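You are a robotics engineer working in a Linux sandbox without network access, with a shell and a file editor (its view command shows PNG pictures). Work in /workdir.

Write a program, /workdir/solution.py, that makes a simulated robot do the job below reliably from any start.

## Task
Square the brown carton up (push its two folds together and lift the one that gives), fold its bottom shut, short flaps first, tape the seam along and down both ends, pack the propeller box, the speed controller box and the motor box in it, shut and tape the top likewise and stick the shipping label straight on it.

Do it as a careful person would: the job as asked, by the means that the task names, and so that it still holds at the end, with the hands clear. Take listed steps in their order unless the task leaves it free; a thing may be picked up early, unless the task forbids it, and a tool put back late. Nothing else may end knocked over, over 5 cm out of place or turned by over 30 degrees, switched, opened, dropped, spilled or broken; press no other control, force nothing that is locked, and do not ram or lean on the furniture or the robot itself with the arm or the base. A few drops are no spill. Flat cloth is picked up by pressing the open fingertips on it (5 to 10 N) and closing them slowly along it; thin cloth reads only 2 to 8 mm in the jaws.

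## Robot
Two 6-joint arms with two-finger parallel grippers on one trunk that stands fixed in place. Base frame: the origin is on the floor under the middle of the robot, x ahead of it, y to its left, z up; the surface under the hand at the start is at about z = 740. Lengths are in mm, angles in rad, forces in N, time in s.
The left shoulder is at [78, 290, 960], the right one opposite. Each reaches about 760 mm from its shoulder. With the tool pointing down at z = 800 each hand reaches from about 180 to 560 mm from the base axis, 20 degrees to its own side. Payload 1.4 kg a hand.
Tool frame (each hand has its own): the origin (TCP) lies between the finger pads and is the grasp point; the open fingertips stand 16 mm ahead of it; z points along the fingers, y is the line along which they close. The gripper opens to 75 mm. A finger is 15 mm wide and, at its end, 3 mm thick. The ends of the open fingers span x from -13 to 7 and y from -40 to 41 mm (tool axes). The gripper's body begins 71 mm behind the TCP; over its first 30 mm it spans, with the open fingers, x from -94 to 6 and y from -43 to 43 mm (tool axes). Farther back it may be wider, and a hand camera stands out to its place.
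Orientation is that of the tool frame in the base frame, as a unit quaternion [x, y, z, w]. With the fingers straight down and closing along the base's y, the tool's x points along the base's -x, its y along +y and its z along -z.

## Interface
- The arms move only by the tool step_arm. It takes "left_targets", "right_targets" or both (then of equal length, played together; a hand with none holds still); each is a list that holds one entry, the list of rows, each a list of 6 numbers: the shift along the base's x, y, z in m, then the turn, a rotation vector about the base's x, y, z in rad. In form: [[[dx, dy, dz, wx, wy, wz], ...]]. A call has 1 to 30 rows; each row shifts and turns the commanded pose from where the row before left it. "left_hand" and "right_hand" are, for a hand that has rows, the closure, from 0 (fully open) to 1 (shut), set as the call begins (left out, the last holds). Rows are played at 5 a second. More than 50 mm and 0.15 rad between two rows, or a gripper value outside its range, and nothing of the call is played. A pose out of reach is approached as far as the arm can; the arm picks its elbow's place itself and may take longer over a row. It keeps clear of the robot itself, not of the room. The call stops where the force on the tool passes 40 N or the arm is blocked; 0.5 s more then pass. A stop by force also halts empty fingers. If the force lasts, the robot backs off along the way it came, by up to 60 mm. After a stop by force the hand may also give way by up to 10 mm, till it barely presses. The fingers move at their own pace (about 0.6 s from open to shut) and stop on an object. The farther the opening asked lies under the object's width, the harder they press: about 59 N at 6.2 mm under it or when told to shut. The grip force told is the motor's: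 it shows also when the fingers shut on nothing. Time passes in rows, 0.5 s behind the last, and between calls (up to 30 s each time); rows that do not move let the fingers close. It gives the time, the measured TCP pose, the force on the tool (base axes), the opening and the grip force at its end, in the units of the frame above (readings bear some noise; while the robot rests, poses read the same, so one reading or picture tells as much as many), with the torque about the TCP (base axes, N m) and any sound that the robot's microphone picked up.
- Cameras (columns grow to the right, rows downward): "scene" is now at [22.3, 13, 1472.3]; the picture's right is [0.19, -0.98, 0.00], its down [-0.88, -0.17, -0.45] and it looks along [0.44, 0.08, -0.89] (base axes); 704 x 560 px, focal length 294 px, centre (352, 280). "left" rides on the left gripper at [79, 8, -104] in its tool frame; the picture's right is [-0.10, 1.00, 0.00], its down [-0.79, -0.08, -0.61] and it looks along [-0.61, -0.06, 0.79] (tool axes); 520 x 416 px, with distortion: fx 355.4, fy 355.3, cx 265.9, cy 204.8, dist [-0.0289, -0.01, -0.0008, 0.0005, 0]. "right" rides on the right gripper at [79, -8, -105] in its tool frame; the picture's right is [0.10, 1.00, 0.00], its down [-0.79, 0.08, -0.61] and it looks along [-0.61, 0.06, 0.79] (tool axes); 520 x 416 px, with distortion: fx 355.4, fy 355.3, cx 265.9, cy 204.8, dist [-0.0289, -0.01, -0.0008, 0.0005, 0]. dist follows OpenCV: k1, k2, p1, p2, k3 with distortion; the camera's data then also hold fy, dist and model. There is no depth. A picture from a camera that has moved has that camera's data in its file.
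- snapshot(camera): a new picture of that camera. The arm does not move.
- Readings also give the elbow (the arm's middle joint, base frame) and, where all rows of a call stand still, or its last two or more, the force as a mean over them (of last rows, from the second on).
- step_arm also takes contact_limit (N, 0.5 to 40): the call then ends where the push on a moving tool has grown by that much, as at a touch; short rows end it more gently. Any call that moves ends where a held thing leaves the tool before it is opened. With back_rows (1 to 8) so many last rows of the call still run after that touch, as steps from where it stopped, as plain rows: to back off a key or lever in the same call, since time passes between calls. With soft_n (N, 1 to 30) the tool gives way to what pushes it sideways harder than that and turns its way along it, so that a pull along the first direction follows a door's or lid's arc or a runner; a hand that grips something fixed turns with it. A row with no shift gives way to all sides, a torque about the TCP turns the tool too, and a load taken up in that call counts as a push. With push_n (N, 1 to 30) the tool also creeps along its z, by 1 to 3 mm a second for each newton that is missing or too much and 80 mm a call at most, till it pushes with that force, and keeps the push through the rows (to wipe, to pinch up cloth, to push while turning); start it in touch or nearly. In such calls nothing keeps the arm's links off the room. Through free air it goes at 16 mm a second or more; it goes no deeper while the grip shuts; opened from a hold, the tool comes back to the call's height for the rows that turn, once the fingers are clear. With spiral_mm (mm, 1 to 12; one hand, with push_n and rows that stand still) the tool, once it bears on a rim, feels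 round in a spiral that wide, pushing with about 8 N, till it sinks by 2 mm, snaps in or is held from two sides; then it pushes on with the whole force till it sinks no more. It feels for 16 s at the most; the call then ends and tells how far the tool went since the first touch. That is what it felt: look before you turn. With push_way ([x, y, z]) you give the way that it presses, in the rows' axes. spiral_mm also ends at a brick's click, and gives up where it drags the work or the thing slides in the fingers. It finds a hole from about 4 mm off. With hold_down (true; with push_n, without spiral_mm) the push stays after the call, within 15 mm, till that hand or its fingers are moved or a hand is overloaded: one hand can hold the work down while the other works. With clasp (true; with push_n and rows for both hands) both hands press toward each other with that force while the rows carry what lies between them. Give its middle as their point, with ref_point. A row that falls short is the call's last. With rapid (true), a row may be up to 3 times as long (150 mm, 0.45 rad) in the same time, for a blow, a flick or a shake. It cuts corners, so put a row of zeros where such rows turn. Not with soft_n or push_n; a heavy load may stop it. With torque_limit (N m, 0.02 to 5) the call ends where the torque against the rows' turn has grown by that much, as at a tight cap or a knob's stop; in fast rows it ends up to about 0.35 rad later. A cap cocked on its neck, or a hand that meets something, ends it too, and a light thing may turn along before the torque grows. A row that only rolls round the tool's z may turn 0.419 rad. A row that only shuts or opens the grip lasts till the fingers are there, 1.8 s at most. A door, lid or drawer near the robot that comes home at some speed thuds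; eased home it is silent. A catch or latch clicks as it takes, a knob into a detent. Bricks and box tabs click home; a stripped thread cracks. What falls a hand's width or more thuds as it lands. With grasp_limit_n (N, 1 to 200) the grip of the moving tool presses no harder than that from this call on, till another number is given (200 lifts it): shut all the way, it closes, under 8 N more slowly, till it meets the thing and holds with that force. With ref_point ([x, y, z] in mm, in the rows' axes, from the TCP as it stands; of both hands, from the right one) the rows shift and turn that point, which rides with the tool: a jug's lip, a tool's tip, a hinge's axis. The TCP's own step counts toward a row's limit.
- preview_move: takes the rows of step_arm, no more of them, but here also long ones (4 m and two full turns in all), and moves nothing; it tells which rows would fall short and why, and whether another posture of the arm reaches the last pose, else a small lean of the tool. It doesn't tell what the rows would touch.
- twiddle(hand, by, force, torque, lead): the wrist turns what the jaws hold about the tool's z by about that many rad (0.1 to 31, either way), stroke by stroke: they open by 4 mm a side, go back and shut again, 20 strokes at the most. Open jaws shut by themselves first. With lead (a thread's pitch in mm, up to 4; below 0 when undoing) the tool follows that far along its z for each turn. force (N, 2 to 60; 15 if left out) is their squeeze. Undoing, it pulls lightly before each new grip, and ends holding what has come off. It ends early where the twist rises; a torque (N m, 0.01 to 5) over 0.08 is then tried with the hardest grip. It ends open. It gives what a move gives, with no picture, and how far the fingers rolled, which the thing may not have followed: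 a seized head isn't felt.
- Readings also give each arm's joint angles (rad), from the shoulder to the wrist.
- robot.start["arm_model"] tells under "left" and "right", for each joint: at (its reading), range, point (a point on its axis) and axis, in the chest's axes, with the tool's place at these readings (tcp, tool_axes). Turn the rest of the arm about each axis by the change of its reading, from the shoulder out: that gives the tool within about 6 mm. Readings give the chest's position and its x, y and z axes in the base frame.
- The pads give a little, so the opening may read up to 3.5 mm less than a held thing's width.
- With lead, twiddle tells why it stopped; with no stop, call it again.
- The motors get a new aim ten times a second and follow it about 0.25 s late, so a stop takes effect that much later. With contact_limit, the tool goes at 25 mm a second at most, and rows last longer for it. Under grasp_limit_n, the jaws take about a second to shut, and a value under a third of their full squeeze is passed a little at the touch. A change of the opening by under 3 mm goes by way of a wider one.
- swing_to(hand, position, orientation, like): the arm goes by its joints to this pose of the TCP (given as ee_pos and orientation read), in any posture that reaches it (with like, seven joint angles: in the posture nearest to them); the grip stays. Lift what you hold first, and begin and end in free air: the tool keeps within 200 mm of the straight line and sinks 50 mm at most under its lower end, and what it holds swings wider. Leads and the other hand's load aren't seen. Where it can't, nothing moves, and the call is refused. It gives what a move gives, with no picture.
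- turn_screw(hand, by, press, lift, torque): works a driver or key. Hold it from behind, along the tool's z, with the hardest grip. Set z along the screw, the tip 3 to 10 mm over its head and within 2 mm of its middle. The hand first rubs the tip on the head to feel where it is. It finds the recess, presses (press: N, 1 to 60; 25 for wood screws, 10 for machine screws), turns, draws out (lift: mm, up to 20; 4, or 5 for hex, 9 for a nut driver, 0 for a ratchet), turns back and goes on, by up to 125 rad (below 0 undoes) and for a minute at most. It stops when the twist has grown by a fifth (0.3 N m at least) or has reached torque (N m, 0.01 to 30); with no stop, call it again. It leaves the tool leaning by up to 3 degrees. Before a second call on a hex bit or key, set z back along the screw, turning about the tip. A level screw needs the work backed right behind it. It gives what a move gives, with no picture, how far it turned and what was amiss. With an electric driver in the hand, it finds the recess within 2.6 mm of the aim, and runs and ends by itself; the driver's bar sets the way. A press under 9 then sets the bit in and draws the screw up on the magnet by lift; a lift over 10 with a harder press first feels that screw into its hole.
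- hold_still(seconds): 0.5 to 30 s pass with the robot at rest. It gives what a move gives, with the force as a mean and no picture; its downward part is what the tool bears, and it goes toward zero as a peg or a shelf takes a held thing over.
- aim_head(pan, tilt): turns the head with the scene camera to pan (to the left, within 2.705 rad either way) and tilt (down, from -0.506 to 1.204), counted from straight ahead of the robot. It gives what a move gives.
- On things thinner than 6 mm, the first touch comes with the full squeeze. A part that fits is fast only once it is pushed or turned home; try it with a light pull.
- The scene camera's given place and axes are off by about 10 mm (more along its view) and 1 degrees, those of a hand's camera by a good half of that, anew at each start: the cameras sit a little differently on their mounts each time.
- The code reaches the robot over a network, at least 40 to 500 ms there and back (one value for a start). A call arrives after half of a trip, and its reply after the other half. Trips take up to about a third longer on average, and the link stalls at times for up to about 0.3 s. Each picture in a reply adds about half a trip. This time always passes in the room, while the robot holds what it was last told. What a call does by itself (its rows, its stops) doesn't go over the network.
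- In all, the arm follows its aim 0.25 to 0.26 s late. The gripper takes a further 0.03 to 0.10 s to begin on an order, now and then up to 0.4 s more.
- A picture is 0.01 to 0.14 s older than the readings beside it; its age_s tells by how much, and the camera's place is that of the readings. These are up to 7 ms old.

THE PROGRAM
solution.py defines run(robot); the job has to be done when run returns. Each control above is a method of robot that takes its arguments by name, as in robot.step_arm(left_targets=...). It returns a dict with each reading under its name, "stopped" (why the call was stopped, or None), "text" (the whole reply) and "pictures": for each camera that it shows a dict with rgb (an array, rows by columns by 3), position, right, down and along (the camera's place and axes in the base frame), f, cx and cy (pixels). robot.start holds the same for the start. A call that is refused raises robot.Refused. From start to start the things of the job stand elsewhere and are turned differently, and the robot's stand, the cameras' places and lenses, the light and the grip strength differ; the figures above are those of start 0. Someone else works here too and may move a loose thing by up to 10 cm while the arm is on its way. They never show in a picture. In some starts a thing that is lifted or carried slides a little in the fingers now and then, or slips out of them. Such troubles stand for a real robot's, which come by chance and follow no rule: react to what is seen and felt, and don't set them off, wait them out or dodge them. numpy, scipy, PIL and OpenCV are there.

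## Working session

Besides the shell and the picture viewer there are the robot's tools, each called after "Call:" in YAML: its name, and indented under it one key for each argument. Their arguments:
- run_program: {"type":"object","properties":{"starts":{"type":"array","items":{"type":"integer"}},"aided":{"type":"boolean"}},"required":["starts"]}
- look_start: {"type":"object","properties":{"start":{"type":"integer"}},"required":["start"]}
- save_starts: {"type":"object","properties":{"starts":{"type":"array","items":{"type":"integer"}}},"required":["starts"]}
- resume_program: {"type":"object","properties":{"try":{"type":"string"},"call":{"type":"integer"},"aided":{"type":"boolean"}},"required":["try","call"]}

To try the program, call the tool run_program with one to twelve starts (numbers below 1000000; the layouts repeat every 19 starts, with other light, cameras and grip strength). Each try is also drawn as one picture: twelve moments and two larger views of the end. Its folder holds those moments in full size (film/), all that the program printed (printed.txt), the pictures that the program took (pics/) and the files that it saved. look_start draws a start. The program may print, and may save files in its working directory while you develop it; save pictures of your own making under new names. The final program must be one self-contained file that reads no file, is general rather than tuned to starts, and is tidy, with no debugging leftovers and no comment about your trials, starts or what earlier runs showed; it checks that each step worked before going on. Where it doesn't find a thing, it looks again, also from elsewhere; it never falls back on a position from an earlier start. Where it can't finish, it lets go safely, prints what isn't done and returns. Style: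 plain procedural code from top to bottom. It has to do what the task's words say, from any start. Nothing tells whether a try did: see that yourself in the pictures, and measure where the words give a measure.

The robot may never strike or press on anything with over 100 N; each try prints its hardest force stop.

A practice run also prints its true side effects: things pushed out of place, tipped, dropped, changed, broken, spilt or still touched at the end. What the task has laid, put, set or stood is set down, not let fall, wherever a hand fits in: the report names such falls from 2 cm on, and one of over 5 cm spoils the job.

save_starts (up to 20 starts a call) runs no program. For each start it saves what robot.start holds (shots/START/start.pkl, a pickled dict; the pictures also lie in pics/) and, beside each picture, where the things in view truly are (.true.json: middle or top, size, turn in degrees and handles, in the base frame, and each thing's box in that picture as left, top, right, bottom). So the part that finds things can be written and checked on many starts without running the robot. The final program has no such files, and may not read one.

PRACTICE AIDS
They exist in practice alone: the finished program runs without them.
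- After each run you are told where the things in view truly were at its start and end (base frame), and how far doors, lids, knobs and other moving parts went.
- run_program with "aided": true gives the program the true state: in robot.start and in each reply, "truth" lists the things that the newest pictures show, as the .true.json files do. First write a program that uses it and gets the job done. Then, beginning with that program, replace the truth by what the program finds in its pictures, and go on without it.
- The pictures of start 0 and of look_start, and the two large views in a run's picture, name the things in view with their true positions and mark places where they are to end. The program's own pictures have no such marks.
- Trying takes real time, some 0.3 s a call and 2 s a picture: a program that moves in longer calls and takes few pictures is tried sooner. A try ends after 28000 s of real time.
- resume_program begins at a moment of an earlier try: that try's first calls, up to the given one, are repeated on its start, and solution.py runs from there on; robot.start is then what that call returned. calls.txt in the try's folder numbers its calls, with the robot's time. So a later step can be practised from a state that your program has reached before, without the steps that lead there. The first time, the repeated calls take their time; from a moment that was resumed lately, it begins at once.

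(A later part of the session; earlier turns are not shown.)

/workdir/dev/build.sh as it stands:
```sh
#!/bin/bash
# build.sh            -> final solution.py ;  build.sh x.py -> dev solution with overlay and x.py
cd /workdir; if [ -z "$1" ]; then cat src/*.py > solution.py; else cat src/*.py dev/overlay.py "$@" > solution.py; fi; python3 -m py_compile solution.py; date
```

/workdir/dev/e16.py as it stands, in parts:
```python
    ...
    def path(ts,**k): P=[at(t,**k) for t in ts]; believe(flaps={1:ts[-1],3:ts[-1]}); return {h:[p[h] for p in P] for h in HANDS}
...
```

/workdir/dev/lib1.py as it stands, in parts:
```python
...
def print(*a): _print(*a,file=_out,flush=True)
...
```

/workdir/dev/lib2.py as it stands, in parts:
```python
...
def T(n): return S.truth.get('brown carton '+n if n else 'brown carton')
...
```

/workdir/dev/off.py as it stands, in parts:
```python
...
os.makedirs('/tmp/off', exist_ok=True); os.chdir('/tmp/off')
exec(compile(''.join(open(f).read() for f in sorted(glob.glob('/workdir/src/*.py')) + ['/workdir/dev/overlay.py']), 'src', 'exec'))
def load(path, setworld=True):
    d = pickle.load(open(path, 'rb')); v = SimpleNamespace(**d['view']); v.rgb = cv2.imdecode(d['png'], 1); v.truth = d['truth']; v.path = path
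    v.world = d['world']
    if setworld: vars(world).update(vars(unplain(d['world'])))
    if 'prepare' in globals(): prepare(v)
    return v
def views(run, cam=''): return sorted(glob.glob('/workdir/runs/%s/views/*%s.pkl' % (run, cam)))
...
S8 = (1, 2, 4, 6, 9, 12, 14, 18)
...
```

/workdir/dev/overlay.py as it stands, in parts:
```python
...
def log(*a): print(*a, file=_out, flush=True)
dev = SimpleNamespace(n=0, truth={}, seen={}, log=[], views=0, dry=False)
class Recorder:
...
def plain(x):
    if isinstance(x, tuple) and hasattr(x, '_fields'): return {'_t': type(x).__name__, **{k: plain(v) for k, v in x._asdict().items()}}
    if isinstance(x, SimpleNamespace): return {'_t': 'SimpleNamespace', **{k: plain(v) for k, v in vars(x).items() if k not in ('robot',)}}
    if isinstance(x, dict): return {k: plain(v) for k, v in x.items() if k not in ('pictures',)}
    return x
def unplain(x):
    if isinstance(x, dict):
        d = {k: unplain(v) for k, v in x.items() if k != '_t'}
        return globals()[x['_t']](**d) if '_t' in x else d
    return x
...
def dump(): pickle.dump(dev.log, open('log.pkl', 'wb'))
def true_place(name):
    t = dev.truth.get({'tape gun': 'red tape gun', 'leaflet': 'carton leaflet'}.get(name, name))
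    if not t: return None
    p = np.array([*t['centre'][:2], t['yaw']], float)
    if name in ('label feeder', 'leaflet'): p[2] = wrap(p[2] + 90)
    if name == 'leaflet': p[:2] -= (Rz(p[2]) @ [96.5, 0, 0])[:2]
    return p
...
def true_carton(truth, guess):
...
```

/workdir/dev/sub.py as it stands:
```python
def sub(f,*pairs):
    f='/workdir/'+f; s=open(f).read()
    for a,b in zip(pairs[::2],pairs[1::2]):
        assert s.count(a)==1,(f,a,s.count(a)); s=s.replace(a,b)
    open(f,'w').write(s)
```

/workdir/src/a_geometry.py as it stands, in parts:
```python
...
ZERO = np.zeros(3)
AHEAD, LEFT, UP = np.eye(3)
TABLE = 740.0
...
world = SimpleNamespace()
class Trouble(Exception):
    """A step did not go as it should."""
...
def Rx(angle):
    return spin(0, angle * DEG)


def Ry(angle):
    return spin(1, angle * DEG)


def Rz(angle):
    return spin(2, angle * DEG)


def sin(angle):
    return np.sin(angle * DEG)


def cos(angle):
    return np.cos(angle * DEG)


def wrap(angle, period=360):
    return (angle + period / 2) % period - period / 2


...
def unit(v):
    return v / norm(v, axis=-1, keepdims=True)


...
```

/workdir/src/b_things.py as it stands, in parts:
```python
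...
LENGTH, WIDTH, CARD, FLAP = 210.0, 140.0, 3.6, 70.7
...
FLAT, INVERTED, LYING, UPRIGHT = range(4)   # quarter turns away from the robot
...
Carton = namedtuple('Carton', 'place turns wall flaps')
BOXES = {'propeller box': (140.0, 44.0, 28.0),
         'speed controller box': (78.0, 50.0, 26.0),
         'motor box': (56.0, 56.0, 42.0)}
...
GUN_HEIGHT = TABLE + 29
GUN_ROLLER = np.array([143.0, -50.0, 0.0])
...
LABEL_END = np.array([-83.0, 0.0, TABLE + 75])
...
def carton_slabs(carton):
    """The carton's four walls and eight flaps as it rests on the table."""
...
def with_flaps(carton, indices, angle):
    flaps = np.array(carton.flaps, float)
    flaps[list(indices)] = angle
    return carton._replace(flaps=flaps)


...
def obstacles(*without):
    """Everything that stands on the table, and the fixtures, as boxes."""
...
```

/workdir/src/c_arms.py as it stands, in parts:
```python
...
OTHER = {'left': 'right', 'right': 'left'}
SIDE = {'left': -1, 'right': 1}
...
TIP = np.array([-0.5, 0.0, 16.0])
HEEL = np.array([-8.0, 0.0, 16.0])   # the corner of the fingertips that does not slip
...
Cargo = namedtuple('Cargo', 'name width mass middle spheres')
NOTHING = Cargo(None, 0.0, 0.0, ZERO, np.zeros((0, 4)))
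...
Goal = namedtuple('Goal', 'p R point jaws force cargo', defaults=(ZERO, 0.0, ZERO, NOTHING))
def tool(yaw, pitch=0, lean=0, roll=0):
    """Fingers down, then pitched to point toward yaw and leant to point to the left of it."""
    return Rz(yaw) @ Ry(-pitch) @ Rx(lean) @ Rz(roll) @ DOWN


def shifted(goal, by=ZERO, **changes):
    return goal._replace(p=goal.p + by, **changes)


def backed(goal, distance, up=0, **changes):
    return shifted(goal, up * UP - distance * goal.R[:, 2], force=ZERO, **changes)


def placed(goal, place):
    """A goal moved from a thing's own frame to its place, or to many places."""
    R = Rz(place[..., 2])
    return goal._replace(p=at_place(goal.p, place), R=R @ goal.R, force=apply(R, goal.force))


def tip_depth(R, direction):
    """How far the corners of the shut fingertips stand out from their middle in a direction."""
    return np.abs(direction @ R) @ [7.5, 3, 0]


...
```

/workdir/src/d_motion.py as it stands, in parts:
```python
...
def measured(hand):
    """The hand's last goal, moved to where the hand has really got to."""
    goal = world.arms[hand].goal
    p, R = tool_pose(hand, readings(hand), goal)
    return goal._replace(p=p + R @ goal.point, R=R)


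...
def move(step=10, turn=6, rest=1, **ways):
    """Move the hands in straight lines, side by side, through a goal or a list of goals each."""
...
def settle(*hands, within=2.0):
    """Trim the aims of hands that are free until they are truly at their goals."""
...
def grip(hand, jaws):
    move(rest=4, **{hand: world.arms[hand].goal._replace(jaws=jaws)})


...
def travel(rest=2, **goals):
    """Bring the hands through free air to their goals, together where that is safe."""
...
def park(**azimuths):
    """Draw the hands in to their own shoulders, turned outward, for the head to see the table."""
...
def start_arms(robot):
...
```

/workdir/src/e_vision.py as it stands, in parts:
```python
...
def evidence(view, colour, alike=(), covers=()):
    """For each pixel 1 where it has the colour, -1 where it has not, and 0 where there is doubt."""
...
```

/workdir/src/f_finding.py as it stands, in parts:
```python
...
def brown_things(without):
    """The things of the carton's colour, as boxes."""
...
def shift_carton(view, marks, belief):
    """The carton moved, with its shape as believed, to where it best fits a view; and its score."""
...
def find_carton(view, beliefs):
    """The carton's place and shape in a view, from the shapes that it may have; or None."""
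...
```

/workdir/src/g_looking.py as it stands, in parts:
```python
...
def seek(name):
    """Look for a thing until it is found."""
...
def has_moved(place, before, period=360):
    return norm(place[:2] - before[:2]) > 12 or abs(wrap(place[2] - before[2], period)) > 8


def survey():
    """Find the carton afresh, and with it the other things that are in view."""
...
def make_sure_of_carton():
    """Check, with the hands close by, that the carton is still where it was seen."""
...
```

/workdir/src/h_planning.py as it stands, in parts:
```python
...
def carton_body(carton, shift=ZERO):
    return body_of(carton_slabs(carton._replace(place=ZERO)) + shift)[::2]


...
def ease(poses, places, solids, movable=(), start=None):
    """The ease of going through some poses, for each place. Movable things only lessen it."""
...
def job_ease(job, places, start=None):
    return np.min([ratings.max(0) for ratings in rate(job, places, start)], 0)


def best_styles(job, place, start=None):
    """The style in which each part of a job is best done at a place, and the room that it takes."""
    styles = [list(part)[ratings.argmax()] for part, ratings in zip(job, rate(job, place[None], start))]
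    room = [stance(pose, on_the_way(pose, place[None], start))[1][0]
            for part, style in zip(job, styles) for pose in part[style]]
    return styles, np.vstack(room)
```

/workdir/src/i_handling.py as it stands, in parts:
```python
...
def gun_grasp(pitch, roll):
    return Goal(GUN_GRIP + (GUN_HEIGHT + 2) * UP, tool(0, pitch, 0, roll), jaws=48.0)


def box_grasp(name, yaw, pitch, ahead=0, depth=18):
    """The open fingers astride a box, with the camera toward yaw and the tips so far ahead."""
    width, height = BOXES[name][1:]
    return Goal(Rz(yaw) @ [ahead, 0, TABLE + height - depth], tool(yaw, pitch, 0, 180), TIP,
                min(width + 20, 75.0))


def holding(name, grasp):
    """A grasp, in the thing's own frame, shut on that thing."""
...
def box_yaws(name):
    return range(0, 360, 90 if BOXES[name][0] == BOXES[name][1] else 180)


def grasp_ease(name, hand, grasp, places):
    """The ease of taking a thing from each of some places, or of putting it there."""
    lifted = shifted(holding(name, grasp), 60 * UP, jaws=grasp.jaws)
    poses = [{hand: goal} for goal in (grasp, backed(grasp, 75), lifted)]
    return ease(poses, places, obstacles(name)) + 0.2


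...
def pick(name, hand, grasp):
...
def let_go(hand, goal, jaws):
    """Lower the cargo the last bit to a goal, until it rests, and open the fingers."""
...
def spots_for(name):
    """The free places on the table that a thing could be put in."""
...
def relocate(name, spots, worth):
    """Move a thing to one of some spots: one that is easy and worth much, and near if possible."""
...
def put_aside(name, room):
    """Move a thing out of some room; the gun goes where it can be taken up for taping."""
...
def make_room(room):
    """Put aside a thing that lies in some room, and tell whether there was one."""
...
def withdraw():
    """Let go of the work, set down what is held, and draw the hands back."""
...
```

View /tmp/m.png

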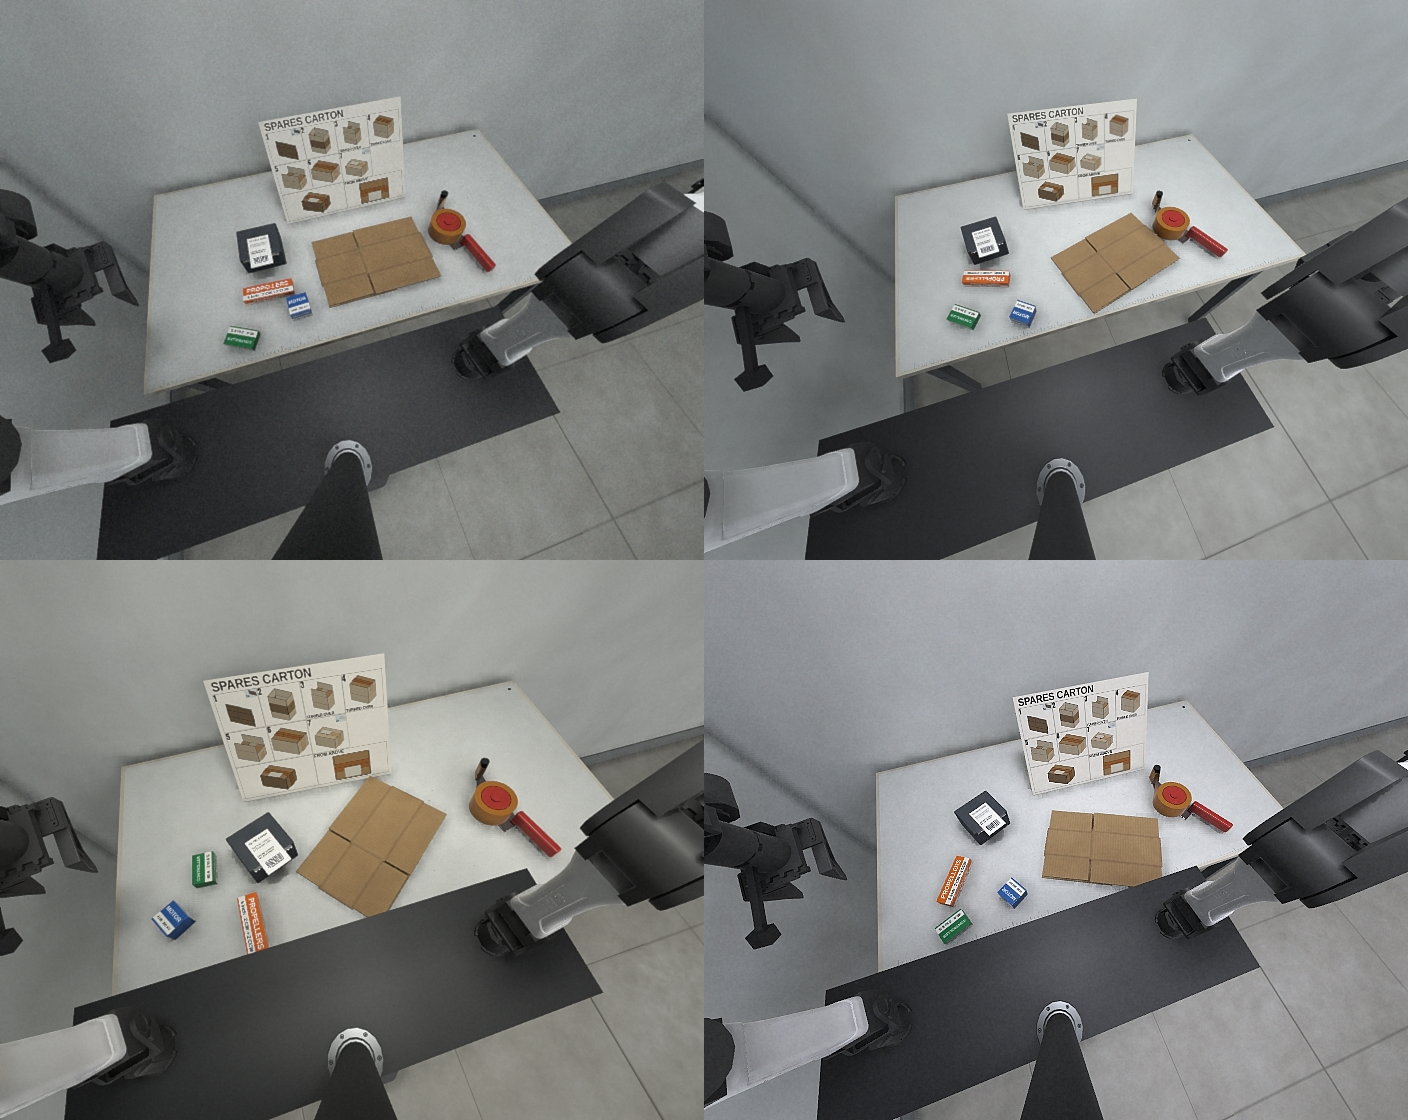

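```bash
cd /workdir; cat > src/j_carton.py <<'E'


# ------------------------------------------------------------------ moving the carton

def work(*poses, **options):
    """Move the hands through poses that are given about the carton's place."""
    move(**options, **{hand: [placed(pose[hand], pose.get('place', world.carton.place)) for pose in poses]
                       for hand in HANDS if hand in poses[0]})


def approach(pose):
    """Travel to a pose close to the carton, and check that the carton is still there."""
    travel(**{hand: placed(pose[hand], world.carton.place) for hand in HANDS if hand in pose})
    make_sure_of_carton()


def hovering(pose, back, up=0):
    return {key: backed(value, back, up) if key in HANDS else value for key, value in pose.items()}


def lag(hand):
    """By how much a hand falls short of its goal, about the carton's place."""
    return Rz(-world.carton.place[2]) @ (world.arms[hand].goal.p - measured(hand).p)


def clasp_goal(hand, carton, style, tilt=0, out=0, squeeze=0, lift=0):
    """A hand against one fold of the flat carton, or one end wall of the square one as it is tilted."""
    inward = SIDE[hand] * LEFT
    if carton.wall < 60:
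        R = tool(0, style[0], SIDE[hand] * style[1])
        reach = LENGTH / 2 + WIDTH / 2 * cos(carton.wall) + tip_depth(R, LEFT) + out
        height = TABLE + 2 + tip_depth(R, UP) + (hand == 'right') * WIDTH * sin(carton.wall - 2)
        return Goal(height * UP - reach * inward, R, TIP, 0.0, squeeze * inward)
    walls = carton_slabs(carton._replace(place=ZERO, turns=carton.turns + tilt / 90))[:4]
    p = walls.mean((0, 1)) + Ry(tilt) @ (10 * UP) + lift * UP - (LENGTH / 2 + CARD + out) * inward
    R = tool(0, np.interp(tilt, (0, 90), style), SIDE[hand] * 50, SIDE[hand] * 90)
    return Goal(p, R, HEEL, 52.0, squeeze * inward + 0.04 * lift * UP)


def carrying(carton, tilt=0):
    """The job of taking the carton between both hands to a place, tilting it on the way."""
    if carton.wall < 60:
        styles, out = [(pitch, lean) for pitch in (0, 20, 40) for lean in (-15, 0, 20, 40)], 10
    elif tilt:
        styles, out = ((45, -45), (56, -34), (67, -23), (56, -20), (40, -30), (67, -10)), 14
    else:
        styles, out = [(pitch, pitch) for pitch in (-20, 0, 20, 40, 56)], 14

    def poses(hand, style):
        way = [{hand: clasp_goal(hand, carton, style, share * tilt, squeeze=5), 'share': share}
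               for share in (1, 0, 1 / 3, 2 / 3)]
        return way + [{hand: backed(clasp_goal(hand, carton, style, share * tilt, out), 45, 15), 'share': share}
                      for share in (1, 0)]
    body = [{'body': carton_body(carton._replace(turns=carton.turns + share * tilt / 90)), 'share': share}
            for share in (1, 2 / 3, 1 / 3)]
    return [{style: poses(hand, style) for style in styles} for hand in HANDS] + [{None: body}]


def turning(carton):
    return carrying(carton, 90)


def carry(tilt, job, *later):
    """Take the carton, tilted by 0 or 90 degrees, to the best place for a job and the later ones."""
    while True:
        carton = world.carton
        after = carton._replace(turns=(carton.turns + tilt // 90) % 4)
        there = job_ease(job(after), CARTON_PLACES)
        places, there = CARTON_PLACES[there > 0], there[there > 0]
        way = job_ease(carrying(carton, tilt), places, carton.place) if len(places) else there
        if not len(places) or way.max() <= 0:
            raise Trouble('there is no place for the carton')
        score = (3 * np.minimum(there, 1.3) + 0.2 * there + 3 * np.minimum(way, 1) - 9 * (way <= 0)
                 + sum(np.clip(job_ease(next_job(after), places) - 0.4, 0, 0.9) for next_job in later)
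                 - norm(places - carton.place, axis=1) / 1000)
        after = after._replace(place=places[score.argmax()])
        styles, room = best_styles(carrying(carton, tilt), after.place, carton.place)
        if not make_room(np.vstack([room, best_styles(job(after), after.place)[1]])):
            break
        survey()

    def pose(share, **options):
        both = {hand: clasp_goal(hand, carton, style, share * tilt, **options)
                for hand, style in zip(HANDS, styles)}
        return {**both, 'place': carton.place + share * (after.place - carton.place)}

    flat = carton.wall < 60
    squeeze, out = (2, 10) if flat else (5, 14)
    lift = 0 if flat or carton.turns == UPRIGHT else 10
    approach(hovering(pose(0, out=out), 45, 15))
    work(pose(0, out=out), step=15, rest=2)
    settle(*HANDS, within=2 if flat else 4)
    work(pose(0, squeeze=1), step=4, rest=2)
    work(pose(0, squeeze=squeeze), rest=2)
    if abs(lag('left')[1] - lag('right')[1]) > 16:
        raise Trouble('the hands do not hold the carton')
    world.maybe = [after]
    work(*[pose(share, squeeze=squeeze, lift=lift) for share in np.linspace(0, 1, 10)[1:]], step=12, turn=3.5)
    work(pose(1, squeeze=squeeze, lift=-lift / 2), step=4, rest=2)
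    world.carton, world.maybe = after, [carton]
    work(pose(1), pose(1, out=out), step=5)
    work(hovering(pose(1, out=out), 45, 15), step=15)
    world.maybe = []
    park()
    world.maybe = [carton]
    survey()


def arrange(job, *later):
    """Bring the carton to where a job can be done and clear the way; gives the styles to do it in."""
    for moves in range(12):
        parts, place = job(world.carton), world.carton.place
        if job_ease(parts, place[None])[0] < 0.7 - 0.2 * min(moves, 3):
            carry(0, job, *later)
            continue
        styles, room = best_styles(parts, place)
        if not make_room(room):
            return styles
        survey()
    raise Trouble('there is no place for the carton')


def turn_to(turns, job, *later):
    """Roll the carton away from the robot by quarter turns, to end at a place for a job."""
    for _ in range(4):
        if world.carton.turns != turns:
            arrange(turning)
            last = (world.carton.turns + 1) % 4 == turns
            carry(90, *((job, *later) if last else (turning,)))
    if world.carton.turns != turns:
        raise Trouble('the carton does not stand as it should')


# ------------------------------------------------------------------ squaring

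def fold_pose(carton, wall, push=0, down=(0, 0), out=0):
    """The left hand as a stop at the left fold, and the right one at the fold that rises."""
    left = np.array([0, LENGTH / 2 + WIDTH / 2 * cos(carton.wall), TABLE + CARD])
    right = left - (LENGTH + WIDTH * cos(wall)) * LEFT + WIDTH * sin(wall) * UP
    force = push * unit(left - right)
    return {'left': Goal(left + (4 + out) * LEFT - CARD * UP, tool(15, 0, -48), np.array([-3.0, 3, 16]),
                         0.0, -force[1] * LEFT - down[0] * UP),
            'right': Goal(right - out * LEFT, tool(0, 0, 45), np.array([-3.0, 6, 16]),
                          6.0, force - down[1] * UP),
            'body': carton_body(carton._replace(wall=wall), (left + right) / 2 * LEFT)}


def squaring(carton):
    poses = [fold_pose(carton, wall, push, (4, 0)) for wall, push in ((2, 10), (60, 6), (110, 5))]
    poses.append(hovering(fold_pose(carton, 2, out=8), 50, 15))
    over = fold_pose(carton, 135, down=(0, 5))
    return [{None: poses + [{'right': over['right'], 'body': over['body']}]}]


def square_up():
    """Push the folds together, lift the right one and bend it well past square, as it springs back."""
    if world.carton.wall > 78:
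        return
    arrange(squaring)
    carton = world.carton

    def pose(*args, **options):
        return fold_pose(carton, *args, **options)

    def shape(wall):
        shift = WIDTH / 2 * (cos(carton.wall) - cos(wall)) * LEFT
        return carton._replace(place=carton.place + Rz(carton.place[2]) @ shift, wall=wall)

    def press(walls, forces):
        work(*[{'right': pose(wall, down=(0, force))['right'], 'place': carton.place}
               for wall, force in zip(walls, forces)], rest=2)

    flat = carton.wall < 7
    wall = 2 if flat else carton.wall
    approach(hovering(pose(wall, out=8), 20, 25))
    work(pose(wall, out=8), step=5, rest=2)
    settle(*HANDS)
    work(pose(wall, 2, (1, flat)), step=3, rest=3)
    work(pose(wall, 7, (4, 2 * flat)), rest=2)
    world.maybe = [shape(wall) for wall in range(15, 100, 15)]
    if flat:
        for push in range(8, 21, 2):
            work(pose(9, push, (4, 0)), step=4, rest=3)
            if lag('right')[2] < 8 or abs(lag('left')[1] - lag('right')[1]) > 20:
                break
    for wall, push in ((14, 12), (20, 9), (30, 7), (45, 6.5), (60, 6), (75, 5.5), (90, 5), (110, 5)):
        if wall > carton.wall:
            if abs(lag('left')[1] - lag('right')[1]) > 30 or abs(lag('right')[2]) > 25:
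                raise Trouble('a hand has slipped off its fold')
            work(pose(wall, push, (4, 0)), step=6, rest=2)

    work(pose(114, 1, (2, 6)), step=8)
    work({'left': pose(114)['left']}, {'left': backed(pose(114)['left'], 60)})
    world.carton, world.maybe = shape(114), []
    park(left=5)
    world.maybe = [shape(wall) for wall in (60, 75, 90)]
    press(range(120, 139, 6), (6, 5.5, 5, 4.5))
    press(range(130, 76, -9), (3.5, 4, 4, 4, 3, 3))
    press([80], [0])
    move(right=backed(world.arms['right'].goal, 40, 20))
    world.carton = shape(88)
    survey()
    if world.carton.wall <= 78:
        raise Trouble('the carton has sprung back')


# ------------------------------------------------------------------ folding the flaps

def upper_flaps(carton):
    """Which flaps are the upper ones: the two short ones by hand, and the near and the far long one."""
    if carton.turns == INVERTED:
        return {'left': 3, 'right': 1}, (0, 2)
    return {'left': 7, 'right': 5}, (6, 4)


def on_flap(carton, index, angle, radius):
    """The middle of a flap, so far from its hinge, and the direction in which it shuts."""
    flap = carton_slabs(with_flaps(carton, [index], angle)._replace(place=ZERO))[4 + index]
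    return (flap[0] + flap[5]) / 2 + radius * unit(flap[2] - flap[0]), unit(flap[0] - flap[1])


def short_flap_goal(hand, carton, pitch, angle, push=1, out=0):
    p, shutting = on_flap(carton, upper_flaps(carton)[0][hand], angle, 55)
    R = tool(0, pitch, SIDE[hand] * 31, SIDE[hand] * 90)
    return Goal(p - (CARD / 2 + tip_depth(R, shutting) + out) * shutting, R, TIP, 0.0,
                push * min(3, 0.3 + angle / 40) * shutting)


def short_folding(carton):
    def pose(pitch, angle):
        return {hand: short_flap_goal(hand, carton, pitch, angle) for hand in HANDS}
    return [{pitch: [pose(pitch, 138), pose(pitch, 80), hovering(pose(pitch, 0), 25, 40), pose(pitch, 0),
                     {'body': carton_body(carton)}] for pitch in (4, -6)}]


def fold_short_flaps():
    """Push both short flaps in at once, well past shut."""
    flaps = list(upper_flaps(world.carton)[0].values())
    if world.carton.flaps[flaps].min() > 62:
        return
    pitch = arrange(short_folding, long_folding)[0]
    carton, first = world.carton, world.carton.flaps[flaps].min()

    def pose(angle, **options):
        return {hand: short_flap_goal(hand, carton, pitch, max(angle, carton.flaps[flap] * (angle < 100)),
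                                      **options) for hand, flap in zip(HANDS, flaps)}

    approach(hovering(pose(first, push=0, out=22), 0, 45))
    work(pose(first, push=0, out=12), step=15)
    world.maybe = [with_flaps(carton, flaps, angle) for angle in (40, 80)]
    for angles in np.array_split(np.arange(first, 140, 10) + (138 - first) % 10, 3):
        work(*[pose(angle) for angle in angles], step=6, rest=2)
    work(*[pose(angle, push=0) for angle in range(126, 65, -12)])
    work(hovering(pose(66, push=0), 40, 50), step=15)
    world.carton, world.maybe = with_flaps(carton, flaps, 81), [carton]
    survey()
    if world.carton.flaps[flaps].min() <= 62:
        raise Trouble('the short flaps do not stay down')


def pinch_goal(carton, index, style, angle, down=0, jaws=0.0):
    """Fingers that come along a long flap from its end and lean with it."""
    hand, lean, roll = style
    p, shutting = on_flap(carton, index, angle, 50)
    R = tool(0, angle * np.sign(p[0]), SIDE[hand] * lean, SIDE[hand] * roll)
    return {hand: Goal(p - 85 * SIDE[hand] * LEFT, R, ZERO, jaws, -down * UP)}


def long_folding(carton):
    def poses(index, style):
        return [pinch_goal(carton, index, style, 72, 9), pinch_goal(carton, index, style, 0, 9),
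                hovering(pinch_goal(carton, index, style, 0, jaws=34.0), 65),
                hovering(pinch_goal(carton, index, style, 42, jaws=24.0), 65)]
    styles = [('left', lean, 90) for lean in (74, 62)]
    return ([{style: poses(index, style) for style in styles} for index in upper_flaps(carton)[1]]
            + [{None: [{'body': carton_body(carton)}]}])


def bend_long_flaps():
    """Pinch each long flap and bend it in, so that one hand can then press both down."""
    for k, index in enumerate(upper_flaps(world.carton)[1]):
        if world.carton.flaps[index] > 27:
            continue
        style = arrange(lambda carton: long_folding(carton)[k:])[0]
        carton, first = world.carton, max(world.carton.flaps[index], 0)

        def pose(*args, **options):
            return pinch_goal(carton, index, style, *args, **options)

        approach(hovering(pose(first, jaws=34.0), 65))
        work(pose(first, jaws=34.0), rest=2)
        grip(style[0], 0.0)
        world.maybe = [with_flaps(carton, [index], 36)]
        work(pose(first, 9))
        work(*[pose(angle, 9) for angle in np.linspace(first, 72, 10)[1:]], turn=2.3, rest=2)
        work(pose(62, 6), pose(52, 3), pose(42, 1), turn=3.5)
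        grip(style[0], 24.0)
        work(hovering(pose(42, jaws=24.0), 65))
        world.carton, world.maybe = world.maybe[0], [carton]
        survey()
        if world.carton.flaps[index] <= 27:
            raise Trouble('a long flap does not stay bent')
E
cat > src/k_taping.py <<'E'


# ------------------------------------------------------------------ taping

TAPING_GRASP = gun_grasp(15, 180)
GUN_UPRIGHT = np.array([[0, 0, -1], [0, -1, 0], [-1, 0, 0.0]])


def top_of(carton):
    return carton_slabs(carton)[:4, :, 2].max() + CARD / 2


def roller_goal(carton, along, height, tilt, push=0, down=0):
    """The gun's roller so far along the seam and over the top, with its handle tilted ahead."""
    held = holding('tape gun', TAPING_GRASP)
    return held._replace(p=np.array([0, along, top_of(carton) + height]), R=Rx(-tilt) @ GUN_UPRIGHT @ held.R,
                         point=(GUN_ROLLER + GUN_HEIGHT * UP - held.p) @ held.R, force=push * LEFT - down * UP)


def straddle_goal(carton, angle, down=0, push=0):
    """The left fingers, one on each long flap, as those stand at an angle."""
    height = top_of(carton) + 7.5 * sin(42) + 55 * cos(angle) + CARD / 2 * (sin(angle) - 1)
    jaws = min(2 * (71.8 - 55 * sin(angle) + CARD / 2 * cos(angle)), 75)
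    return Goal(np.array([0, 65, height]), tool(0, 0, -42, -90), TIP, jaws, push * LEFT - down * UP)


def steady_goal(carton, down=0, push=0):
    """The left fingers on the far edge of the top, out of the gun's way."""
    return Goal(np.array([58, 60, top_of(carton)]), tool(-140, 50), HEEL, 0.0, push * LEFT - down * UP)


def taping(carton):
    def pose(left, *roller):
        return {'left': left, 'right': roller_goal(carton, *roller)}
    first, second = straddle_goal(carton, 90, 11.5), steady_goal(carton, 11)
    return [{None: [pose(second, 117, -50, 56, -5.5), pose(first, -117, -50, -25, 5.5),
                    pose(second, 150, -30, 45), pose(second, 117, -50, 32, -4),
                    pose(backed(straddle_goal(carton, 36), 0, 50), -145, 30, -15),
                    pose(first, -135, -50, -25), pose(first, -40, 10, 0, 1, 7),
                    pose(backed(second, 0, 40), -40, 10, 0, 1, 7), pose(second, 30, 10, 20, 1, 7),
                    pose(second, 88, 10, 50, 0, 7), {'body': carton_body(carton)}]}]


def ready_gun():
    """Lay the gun where it is out of the way and can be taken up for taping."""
    seek('tape gun')
    place = world.places['tape gun']
    if grasp_ease('tape gun', 'right', TAPING_GRASP, place[None])[0] < 0.5:
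        if not put_aside('tape gun', carton_body(world.carton) + [*world.carton.place[:2], 0, 100]):
            raise Trouble('the tape gun cannot be taken up')
        seek('tape gun')


def run_tape():
    """Hold the long flaps down, and roll the tape up one end, along the seam and down the other."""
    carton = world.carton
    flaps = list(upper_flaps(carton)[1])

    def roll(*stops, **options):
        work(*[{'right': roller_goal(carton, *stop)} for stop in stops], **options)

    def hold(*goals, **options):
        work(*[{'left': goal} for goal in goals], **options)

    def rips(count, where):
        if world.heard.count('rip') < count:
            raise Trouble('the tape has not stuck ' + where)
        world.heard = []

    first = max(carton.flaps[flaps].min(), 36)
    approach({'left': backed(straddle_goal(carton, first), 0, 50), 'right': roller_goal(carton, -145, 30, -15)})
    hold(backed(straddle_goal(carton, first), 0, 3), rest=2)
    for angle in (45, 55, 65, 75, 90):
        if angle > first or angle == 90:
            hold(straddle_goal(carton, angle, 11.5 * sin(angle)), step=6, rest=2)
    world.maybe = [with_flaps(carton, flaps, 90)]
    if abs(lag('left')[2]) > 10:
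        raise Trouble('the long flaps do not lie shut')

    world.heard = []
    roll((-135, -50, -25), step=12, rest=3)
    settle('right')
    roll((-118, -50, -25), step=5)
    work(*[{'left': straddle_goal(carton, 90, 11.5, push), 'right': roller_goal(carton, -117, -50, -25, press)}
           for push, press in ((0, 2), (-2.5, 5.5))], rest=3)
    roll((-117, -6, -25, 5.5), step=5, rest=2)
    work({'left': straddle_goal(carton, 90, 11.5), 'right': roller_goal(carton, -117, -6, -25, 1)})
    roll((-117, 4, -22), (-112, 12, -18), (-96, 12, -12), step=4, rest=2)
    settle('right')
    roll((-96, 10, -12, 0.5, 2), (-96, 10, -12, 1, 7), rest=3)
    roll((-70, 10, -5, 1, 7), (-40, 10, 0, 1, 7), step=5, rest=2)
    rips(1, 'at the start')

    hold(straddle_goal(carton, 90), rest=2)
    hold(backed(straddle_goal(carton, 90), 30, 25), step=6)
    world.carton, world.maybe = world.maybe[0], [carton]
    travel(left=placed(backed(steady_goal(carton), 0, 40), carton.place))
    hold(backed(steady_goal(carton), 0, 1), step=8, rest=2)
    hold(steady_goal(carton, 11), rest=2)
    roll((-10, 10, 8, 1, 7), (30, 10, 20, 1, 7), (60, 10, 35, 1, 7), (88, 10, 50, 0, 7), step=5, turn=3, rest=2)

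    world.arms['right'].trim = np.zeros(6)
    roll((92, 10, 52, 0, 1), (112, 14, 55), (123, 6, 56), (121, -10, 56), step=4, rest=2)
    settle('right')
    work(*[{'left': steady_goal(carton, 11, push), 'right': roller_goal(carton, 117, -10, 56, press, 0.5)}
           for push, press in ((0, -2), (2.5, -5.5))], rest=3)
    roll((117, -50, 56, -5.5, 0.5), step=4, rest=2)
    for tilt in (48, 40, 32, 26):
        if 'snap' not in world.heard:
            roll((117, -50, tilt, -4), turn=2.3, rest=2)
    work({'left': steady_goal(carton, 11), 'right': roller_goal(carton, 121, -50, 38)})
    roll((150, -30, 45), (150, 50, 40), step=8)
    hold(steady_goal(carton), backed(steady_goal(carton), 20, 40), step=8)
    if 'snap' not in world.heard:
        raise Trouble('the tape has not been cut')


def tape_seam():
    if not world.arms['right'].goal.cargo.name:
        ready_gun()
        arrange(taping)
        seek('tape gun')
        world.gun_rest = world.places['tape gun']
        pick('tape gun', 'right', TAPING_GRASP)
    run_tape()
    put('tape gun', 'right', TAPING_GRASP, world.gun_rest)
    survey()


def return_gun():
    seek('tape gun')
    if has_moved(world.places['tape gun'], world.gun_home):
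        if not relocate('tape gun', world.gun_home[None], np.ones(1)):
            raise Trouble('the tape gun cannot be put back')
        seek('tape gun')
        if norm(world.places['tape gun'][:2] - world.gun_home[:2]) > 25:
            raise Trouble('the tape gun is not where it was')


# ------------------------------------------------------------------ packing

# For each box, in the order of packing: its middle across and along the carton, how far ahead of
# it and how deep the fingertips hold it, and the hand's pitch and lean. The hand with its camera
# is nearly as long as the carton, which leaves little choice.
STOWAGE = {'propeller box': (36, 0, 22, 16, 12, 12),
           'speed controller box': (-24, 60, -16, 14, 18, -4),
           'motor box': (-24, -16, 13, 12, 1, -4)}


def stowing_grasp(name, yaw):
    ahead, depth, pitch = STOWAGE[name][2:5]
    return box_grasp(name, yaw, pitch, ahead, depth)


def stow_goal(name, style, height=0):
    """A box in the hand, so high over its place in the carton."""
    across, along, _, _, _, lean = STOWAGE[name]
    end, side = style[1:]
    held = holding(name, stowing_grasp(name, 0))
    R = Ry(-side * lean) @ Rz(90 * end)
    floor = TABLE + 2 * CARD + BOXES[name][1] / 2 * abs(sin(lean))
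    p = [side * across, end * along, floor] + R @ (held.p - TABLE * UP)
    p[0] -= side * across * min(height / 160, 1)
    return held._replace(p=p + height * UP, R=R @ held.R)


def packing(carton):
    styles = [(hand, end, side) for hand in HANDS for end in (1, -1) for side in (1, -1)
              if world.stowage in (None, (end, side))]
    names = [name for name in STOWAGE if name not in world.packed]
    return [{style: [{style[0]: stow_goal(name, style, height)} for name in names for height in (0, 180)]
             for style in styles}, {None: [{'body': carton_body(carton)}]}]


def pack_box(name):
    style = arrange(packing, short_folding)[0]
    hand = style[0]
    grasps = [stowing_grasp(name, yaw) for yaw in box_yaws(name)]

    def eases(places):
        return np.array([grasp_ease(name, hand, grasp, places) for grasp in grasps])

    seek(name)
    if eases(world.places[name][None]).max() < 0.4:
        spots = spots_for(name)
        if not relocate(name, spots, np.clip(eases(spots).max(0) - 0.6, 0, 0.7)):
            raise Trouble('the %s is out of reach' % name)
        seek(name)
    grasp = grasps[eases(world.places[name][None]).argmax()]
    pick(name, hand, grasp)

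    approach({hand: stow_goal(name, style, 180)})
    settle(hand, within=3)
    work(*[{hand: stow_goal(name, style, height)} for height in (160, 40)], step=12)
    goal = placed(stow_goal(name, style), world.carton.place)
    let_go(hand, goal, BOXES[name][1] + 8)
    world.packed, world.stowage = world.packed + [name], style[1:]
    work(*[{hand: stow_goal(name, style, height)._replace(jaws=BOXES[name][1] + 8, cargo=NOTHING)}
           for height in (40, 160, 180)], step=15)
    survey()


def pack():
    for name in STOWAGE:
        if name not in world.packed:
            pack_box(name)


# ------------------------------------------------------------------ labelling

def label_goal(style, height=2, jaws=0.0):
    """The fingers at the label's near end, in a frame that lies at that end and runs along it."""
    yaw, pitch, roll = style
    return Goal(np.array([16.0, 0, height]), tool(yaw, pitch, 0, roll), TIP, jaws)


def with_label(goal):
    spheres = np.array([[ahead, 0, 0] for ahead in (25, 60)]) @ goal.R + TIP
    return goal._replace(cargo=Cargo('label', 0.0, 0.0, ZERO, np.c_[spheres, [30, 30]]))


def peeling(style):
    """Up to the label, round its end, and up and back with it; about the feeder's place."""
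    goal = shifted(label_goal(style, jaws=30.0), LABEL_END)
    return [shifted(goal, [-45, 0, 50]), shifted(goal, [-34, 0, 0]), goal] + [
        shifted(goal, by, jaws=0.0) for by in ([-4, 0, 13], [-14, 0, 38], [-29, 0, 68], [-45, 0, 105])]


def label_place(hand, side):
    """Where the label's near end is to lie: lengthwise on the top, beside the seam."""
    return np.array([side * 33, -SIDE[hand] * 50, SIDE[hand] * 90])


def laying_pose(carton, style, height=6):
    hand, grasp, side, _ = style
    return {hand: placed(with_label(label_goal(grasp, top_of(carton) + height)), label_place(hand, side))}


def pressing_pose(carton, style, along, across=0, height=0, down=0):
    hand, _, side, (yaw, pitch) = style
    R = tool(yaw, pitch)
    goal = Goal(np.array([along, across, top_of(carton) + tip_depth(R, UP) + height]), R, TIP, 0.0, -down * UP)
    return {OTHER[hand]: placed(goal, label_place(hand, side))}


def labelling(carton):
    grasps = [(hand, (yaw, pitch, roll)) for hand in HANDS for yaw in (0, -25, 25) for pitch in (60, 48)
              for roll in (90, -90)]
    eases = [ease([{hand: goal} for goal in peeling(grasp)], world.places['label feeder'][None],
                  obstacles('label feeder', 'carton'))[0] for hand, grasp in grasps]
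    scores = [min(easy, 1) - abs(grasp[0]) / 100 - (60 - grasp[1]) / 50
              for easy, (hand, grasp) in zip(eases, grasps)]
    grasps = [grasps[i] for i in np.argsort(scores)[::-1][:3] if scores[i] > max(scores) - 0.35]
    styles = [(hand, grasp, side, press) for hand, grasp in grasps for side in (1, -1)
              for press in ((150, 25), (-150, 25), (-100, 25), (100, 25))]
    return [{style: [{**laying_pose(carton, style), **pressing_pose(carton, style, 76, down=5)},
                     laying_pose(carton, style, 80), pressing_pose(carton, style, 10, height=40),
                     hovering(laying_pose(carton, style), 70)] for style in styles},
            {None: [{'body': carton_body(carton)}]}]


def stick_label():
    style = arrange(labelling)[0]
    carton, (hand, grasp) = world.carton, style[:2]
    seek('label feeder')
    way = [placed(goal, world.places['label feeder']) for goal in peeling(grasp)]
    travel(**{hand: way[0]})
    move(rest=2, **{hand: way[1]})
    settle(hand)
    move(step=8, rest=3, **{hand: way[2]})
    grip(hand, 0.0)
    move(step=5, **{hand: way[3:-1] + [with_label(way[-1])]})

    approach(laying_pose(carton, style, 80))
    work(laying_pose(carton, style, 40), rest=2)
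    settle(hand)
    work(laying_pose(carton, style), step=5, rest=2)
    travel(**{OTHER[hand]: placed(pressing_pose(carton, style, 76, height=40)[OTHER[hand]], carton.place)})
    work(pressing_pose(carton, style, 76), step=8, rest=2)
    work(pressing_pose(carton, style, 76, down=5), rest=3)
    goal = world.arms[hand].goal._replace(jaws=15.0, cargo=NOTHING)
    back = Rz(carton.place[2]) @ (-SIDE[hand] * LEFT)
    move(rest=3, **{hand: shifted(goal, 6 * UP)})
    move(step=5, **{hand: [shifted(goal, 6 * UP + 25 * back), shifted(goal, 40 * UP + 60 * back)]})
    park(**{hand: 5 if hand == 'left' else 30})
    work(pressing_pose(carton, style, 76), pressing_pose(carton, style, 76, height=12))
    for along, across in ((45, 0), (88, -18), (88, 18), (12, -18), (12, 18)):
        work(*[pressing_pose(carton, style, along, across, height, down)
               for height, down in ((12, 0), (0, 0), (0, 5), (0, 5), (0, 5), (0, 0), (12, 0))], step=8)
    work(pressing_pose(carton, style, 12, 18, 50))
    survey()
E
cat > src/z_run.py <<'E'


# ------------------------------------------------------------------ the job

def invert():
    turn_to(INVERTED, short_folding, long_folding)


def set_upright():
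    turn_to(UPRIGHT, packing, short_folding)


STEPS = (('find the things', take_stock),
         ('square the carton up', square_up),
         ('stand it on its head', invert),
         ('fold the short bottom flaps', fold_short_flaps),
         ('fold the long bottom flaps', bend_long_flaps),
         ('tape the bottom', tape_seam),
         ('turn it upright', set_upright),
         ('pack the boxes', pack),
         ('fold the short top flaps', fold_short_flaps),
         ('fold the long top flaps', bend_long_flaps),
         ('tape the top', tape_seam),
         ('stick the label on', stick_label),
         ('put the tape gun back', return_gun))


def attempt(name, step):
    """Do a step; after a trouble, draw back, look again and go on from what is seen."""
    for tries in range(5):
        try:
            if tries:
                withdraw()
                if step != take_stock:
                    survey()
            step()
            return True
        except (Trouble, world.robot.Refused) as trouble:
            print('%s: %s' % (name, trouble))
    return False


def start(robot):
    world.places, world.carton, world.maybe = {}, None, []
    world.head_errors, world.packed, world.stowage = np.zeros(6), [], None
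    start_arms(robot)


def run(robot):
    start(robot)
    for k, (name, step) in enumerate(STEPS):
        if not attempt(name, step):
            print('Not done: ' + ', '.join(name for name, _ in STEPS[k:]))
            break
    withdraw()
E
```

```text
(no output)
```

```bash
cd /workdir; sed -n '/^def save/,/^def resync/p' dev/lib2.py; cat > dev/x2.py <<'E'


def fmt(c): return 'T%d %s wall %.0f flaps %s' % (c.turns, np.round(c.place, 1), c.wall, np.round(c.flaps).astype(int))
def print(*a): log('PRINT', *a)
_survey = survey
def survey():
    _survey(); log('%4d    SEEN' % dev.n, fmt(world.carton), 'q', np.array(world.quality))
    if dev.dry: return
    c, known, res = true_carton(dev.truth_carton, world.carton)
    if c: log('        TRUE', fmt(c), 'known', ''.join('01'[int(k)] for k in known), 'res %.1f' % res, 'err', world.carton.place - c.place)
_take2 = take
def take(camera):
    v = _take2(camera)
    if camera == 'scene': dev.truth_carton = dev.seen
    return v
_find = find
def find(view, name, near=None):
    p = _find(view, name, near); t = true_place(name) if {'tape gun': 'red tape gun', 'leaflet': 'carton leaflet'}.get(name, name) in dev.seen else None
    if not dev.dry and (sys._getframe(1).f_code.co_name != 'survey' or p is None or (t is not None and has_moved(p, t, 90))):
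        log('%4d    FIND' % dev.n, view.camera, name, p, 'q %.2f' % np.ravel(world.quality)[0], 'err', None if p is None or t is None else np.r_[(p - t)[:2], wrap(p[2] - t[2])])
    return p
def traced(name):
    f = globals()[name]
    def g(*a, **k):
        log('%4d  >> %s' % (dev.n, name), *[x.__name__ if callable(x) else x for x in a if isinstance(x, (str, int)) or callable(x) or (isinstance(x, np.ndarray) and x.shape == (3,))])
        r = f(*a, **k)
        if r is not None: log('      << %s' % name, r)
        return r
    globals()[name] = g
for _n in ('arrange', 'carry', 'pick', 'put', 'relocate', 'put_aside', 'withdraw', 'run_tape'): traced(_n)
_job_ease = job_ease
def job_ease(job, places, start=None):
    e = _job_ease(job, places, start); log('      ease max %.2f at %s, n>0.7: %d of %d' % (e.max(), places[e.argmax()], (e > .7).sum(), len(e))); return e
def checkpoint(k):
    if dev.dry: return
    world.reply = world.robot.hold_still(seconds=0.5); os.makedirs('ckpt', exist_ok=True)
    pickle.dump({'world': plain(world), 'k': k, 'truth': dev.truth}, open('ckpt/%02d_%04d_%.1f.pkl' % (k, dev.n, world.reply['time']), 'wb'))
    log('CHECKPOINT step %d call %d' % (k, dev.n))
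def restore(path, robot):
    d = pickle.load(open(path, 'rb')); vars(world).update(vars(unplain(d['world']))); world.robot = robot; dev.truth = d['truth']; dev.n = int(os.path.basename(path).split('_')[1])
    log('RESUMED', path); return d['k']
def run(robot):
    import glob
    robot = Recorder(robot); world.arms = {}; first = 0
    try:
        if dev.dry: first = restore(dev.dry, robot)
        elif robot.start['time'] > 1:
            def miss(p): r = pickle.load(open(p, 'rb'))['world']['reply']; return sum(np.abs(np.array(r[h + '_joint angles']) - robot.start[h + '_joint angles']).sum() for h in HANDS) + abs(r['time'] - robot.start['time']) / 100
            paths = [p for p in glob.glob('/workdir/runs/*/ckpt/*.pkl') if abs(float(p[:-4].split('_')[-1]) - robot.start['time']) < 3]
            first = restore(min(sorted(paths)[::-1], key=miss), robot)
        else: dev.truth = {t['name']: t for t in robot.start.get('truth', [])}; start(robot)
        for k, (name, step) in list(enumerate(STEPS))[first:]:
            if k > first: checkpoint(k)
            if k >= STOP: break
            log('STEP', k, name, 'cpu %.0f' % _time.process_time())
            if not attempt(name, step): log('GAVE UP', name); withdraw(); break
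        else: withdraw(); log('ALL DONE')
    except Exception: log(traceback.format_exc())
    log('END time %.0f calls %d cpu %.0f' % (world.reply['time'], dev.n, _time.process_time()))
    if not dev.dry: dump()
E
cat > dev/b.sh <<'E'
#!/bin/bash
# b.sh STOP [extra.py] : dev build that stops before step STOP
echo "STOP = ${1:-99}" > /tmp/stop.py; /workdir/dev/build.sh /tmp/stop.py dev/x2.py $2
E
chmod +x dev/b.sh; python3 - <<'E'
exec(open('/workdir/dev/sub.py').read())
sub('dev/overlay.py',"    if isinstance(x, dict): return {k: plain(v) for k, v in x.items() if k not in ('pictures',)}\n","    if isinstance(x, dict): return {k: plain(v) for k, v in x.items() if k not in ('pictures',)}\n    if isinstance(x, list): return [plain(v) for v in x]\n",
"def unplain(x):\n","def unplain(x):\n    if isinstance(x, list): return [unplain(v) for v in x]\n")
E
dev/b.sh 1; python3 - <<'E'
exec(open('/workdir/dev/off.py').read())
import time
for s in S8:
    v=load(views('042_start%d'%s,'scene')[0]); world.maybe=[]; world.places={}; world.carton=None; dev.truth=v.truth
    world.places['tape gun']=find(v,'tape gun'); t=time.time()
    c=find_carton(v,[Carton(np.array([400.0, -200.0, 0.0]), FLAT, 2.0, np.zeros(8))]); T=true_carton(v.truth,c)[0]
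    print(s,c.place-T.place,round(c.wall,1),c.flaps,world.quality,'%.1fs'%(time.time()-t))
E
```

```text
def save(): 
    st={k:getattr(S,k) for k in ('load','ref','goal','qc','qd','lag','trim','Rg','mem') if hasattr(S,k)}
    S.log[-1]=S.log[-1]+(pickle.dumps(st),)
def restore(path,n):
    for k,v in pickle.loads(pickle.load(open(path,'rb'))[n][-1]).items(): setattr(S,k,v)
def resync(h):
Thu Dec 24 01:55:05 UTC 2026Traceback (most recent call last):
  File "<stdin>", line 7, in <module>
AttributeError: 'NoneType' object has no attribute 'place'
```

```bash
cd /workdir; python3 - <<'E'
exec(open('/workdir/dev/off.py').read())
import time
for s in S8:
    v=load(views('042_start%d'%s,'scene')[0]); world.maybe=[]; world.places={}; world.carton=None; dev.truth=v.truth
    world.places['tape gun']=find(v,'tape gun'); t=time.time(); c0=Carton(np.array([400.0, -200.0, 0.0]), FLAT, 2.0, np.zeros(8))
    c=find_carton(v,[c0]); T=true_carton(v.truth,c0)[0]
    print(s,c and (c.place-T.place,round(c.wall,1),c.flaps),world.quality,'%.1fs'%(time.time()-t), shift_carton(v,evidence(v,'card',brown_things('carton')),c0)[0].place-T.place)
E
```

```text
Traceback (most recent call last):
  File "<stdin>", line 7, in <module>
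AttributeError: 'NoneType' object has no attribute 'place'
```

```bash
cd /workdir; python3 - <<'E'
exec(open('/workdir/dev/off.py').read())
import time
for s in S8:
    vs=[load(p) for p in views('042_start%d'%s,'scene')]; v=vs[0]; tr={}
    for p in views('042_start%d'%s): tr.update(pickle.load(open(p,'rb'))['truth'])
    if s==1: print(list(v.truth), list(vs[1].truth))
    world.maybe=[]; world.places={}; world.carton=None
    world.places['tape gun']=find(v,'tape gun'); t=time.time(); c0=Carton(np.array([400.0, -200.0, 0.0]), FLAT, 2.0, np.zeros(8))
    c=find_carton(v,[c0]); T=true_carton(tr,c0)[0]
    print(s,c and (c.place-T.place,round(c.wall,1),c.flaps),world.quality,'%.1fs'%(time.time()-t), shift_carton(v,evidence(v,'card',brown_things('carton')),c0)[0].place-T.place)
E
```

```text
['brown carton', 'propeller box', 'brown carton inside', 'speed controller box', 'motor box', 'shipping label', 'label feeder'] ['propeller box', 'brown carton inside', 'speed controller box', 'motor box', 'shipping label', 'brown carton back bottom flap', 'brown carton back wall', 'red tape gun', 'label feeder', 'brown carton back top flap', 'brown carton front bottom flap', 'brown carton left bottom flap']
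1 (array([-1.9, -9.1, -0.5]), np.float64(3.2), array([ 0.9, -3.4,  1.9,  0.4,  1.8,  0.7,  0.3, -0.5])) (np.float64(0.924479294168951), 138, 138) 0.3s [  2.5 -10.8  -0.5]
2 (array([ 4.6, -0.2, -0.4]), np.float64(1.0), array([ 2.2, -1.3,  0.2,  1.9,  0.4,  0.4, -0.4, -0.1])) (np.float64(0.912578494519023), 152, 152) 0.3s [ 6.5 -0.  -0.7]
4 (array([19.1,  8.7, -1.4]), np.float64(4.5), array([-3. ,  0.2,  1.1, -0. ,  1.7,  0.7, -0.2, -1. ])) (np.float64(0.9264625729297784), 150, 152) 0.2s [22.6  6.7 -1. ]
6 (array([ 4.7, -6.6, -0.2]), np.float64(4.5), array([ 0.1, -1.1,  0.4, -0. ,  0.9,  0.9,  1.6, -0.8])) (np.float64(0.9321856258869691), 156, 156) 0.3s [ 6.2 -8.4 -0.1]
9 (array([-2.1,  3.6,  0.9]), np.float64(4.3), array([-2.3,  0. ,  0. ,  0.2,  0.8,  0.5,  1.2,  0.5])) (np.float64(0.9206779881096304), 104, 104) 0.2s [-0.6  0.5  1.1]
12 (array([-2.3, -5.2,  0.2]), np.float64(2.7), array([ 1.5, -0.5,  0.1,  0.3, -0.3,  0.8,  1.1,  0.5])) (np.float64(0.9156592956789853), 150, 150) 0.3s [-0.1 -6.7  0. ]
14 (array([-37.5,   2.3,  -0.1]), np.float64(3.1), array([ 2. , -1.9, -0.3,  0.3,  0.4,  0.9,  1.6,  0.1])) (np.float64(0.9100941897624295), 132, 142) 0.3s [-34.5  -0.1   0.5]
18 (array([14.8,  0.7, -2.2]), np.float64(9.2), array([-5.7, -0.9,  1.8,  0.1,  1.5,  0.2, -0.7, -1.1])) (np.float64(0.9349395421153842), 142, 144) 0.3s [24.5 -3.8  0.1]
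```

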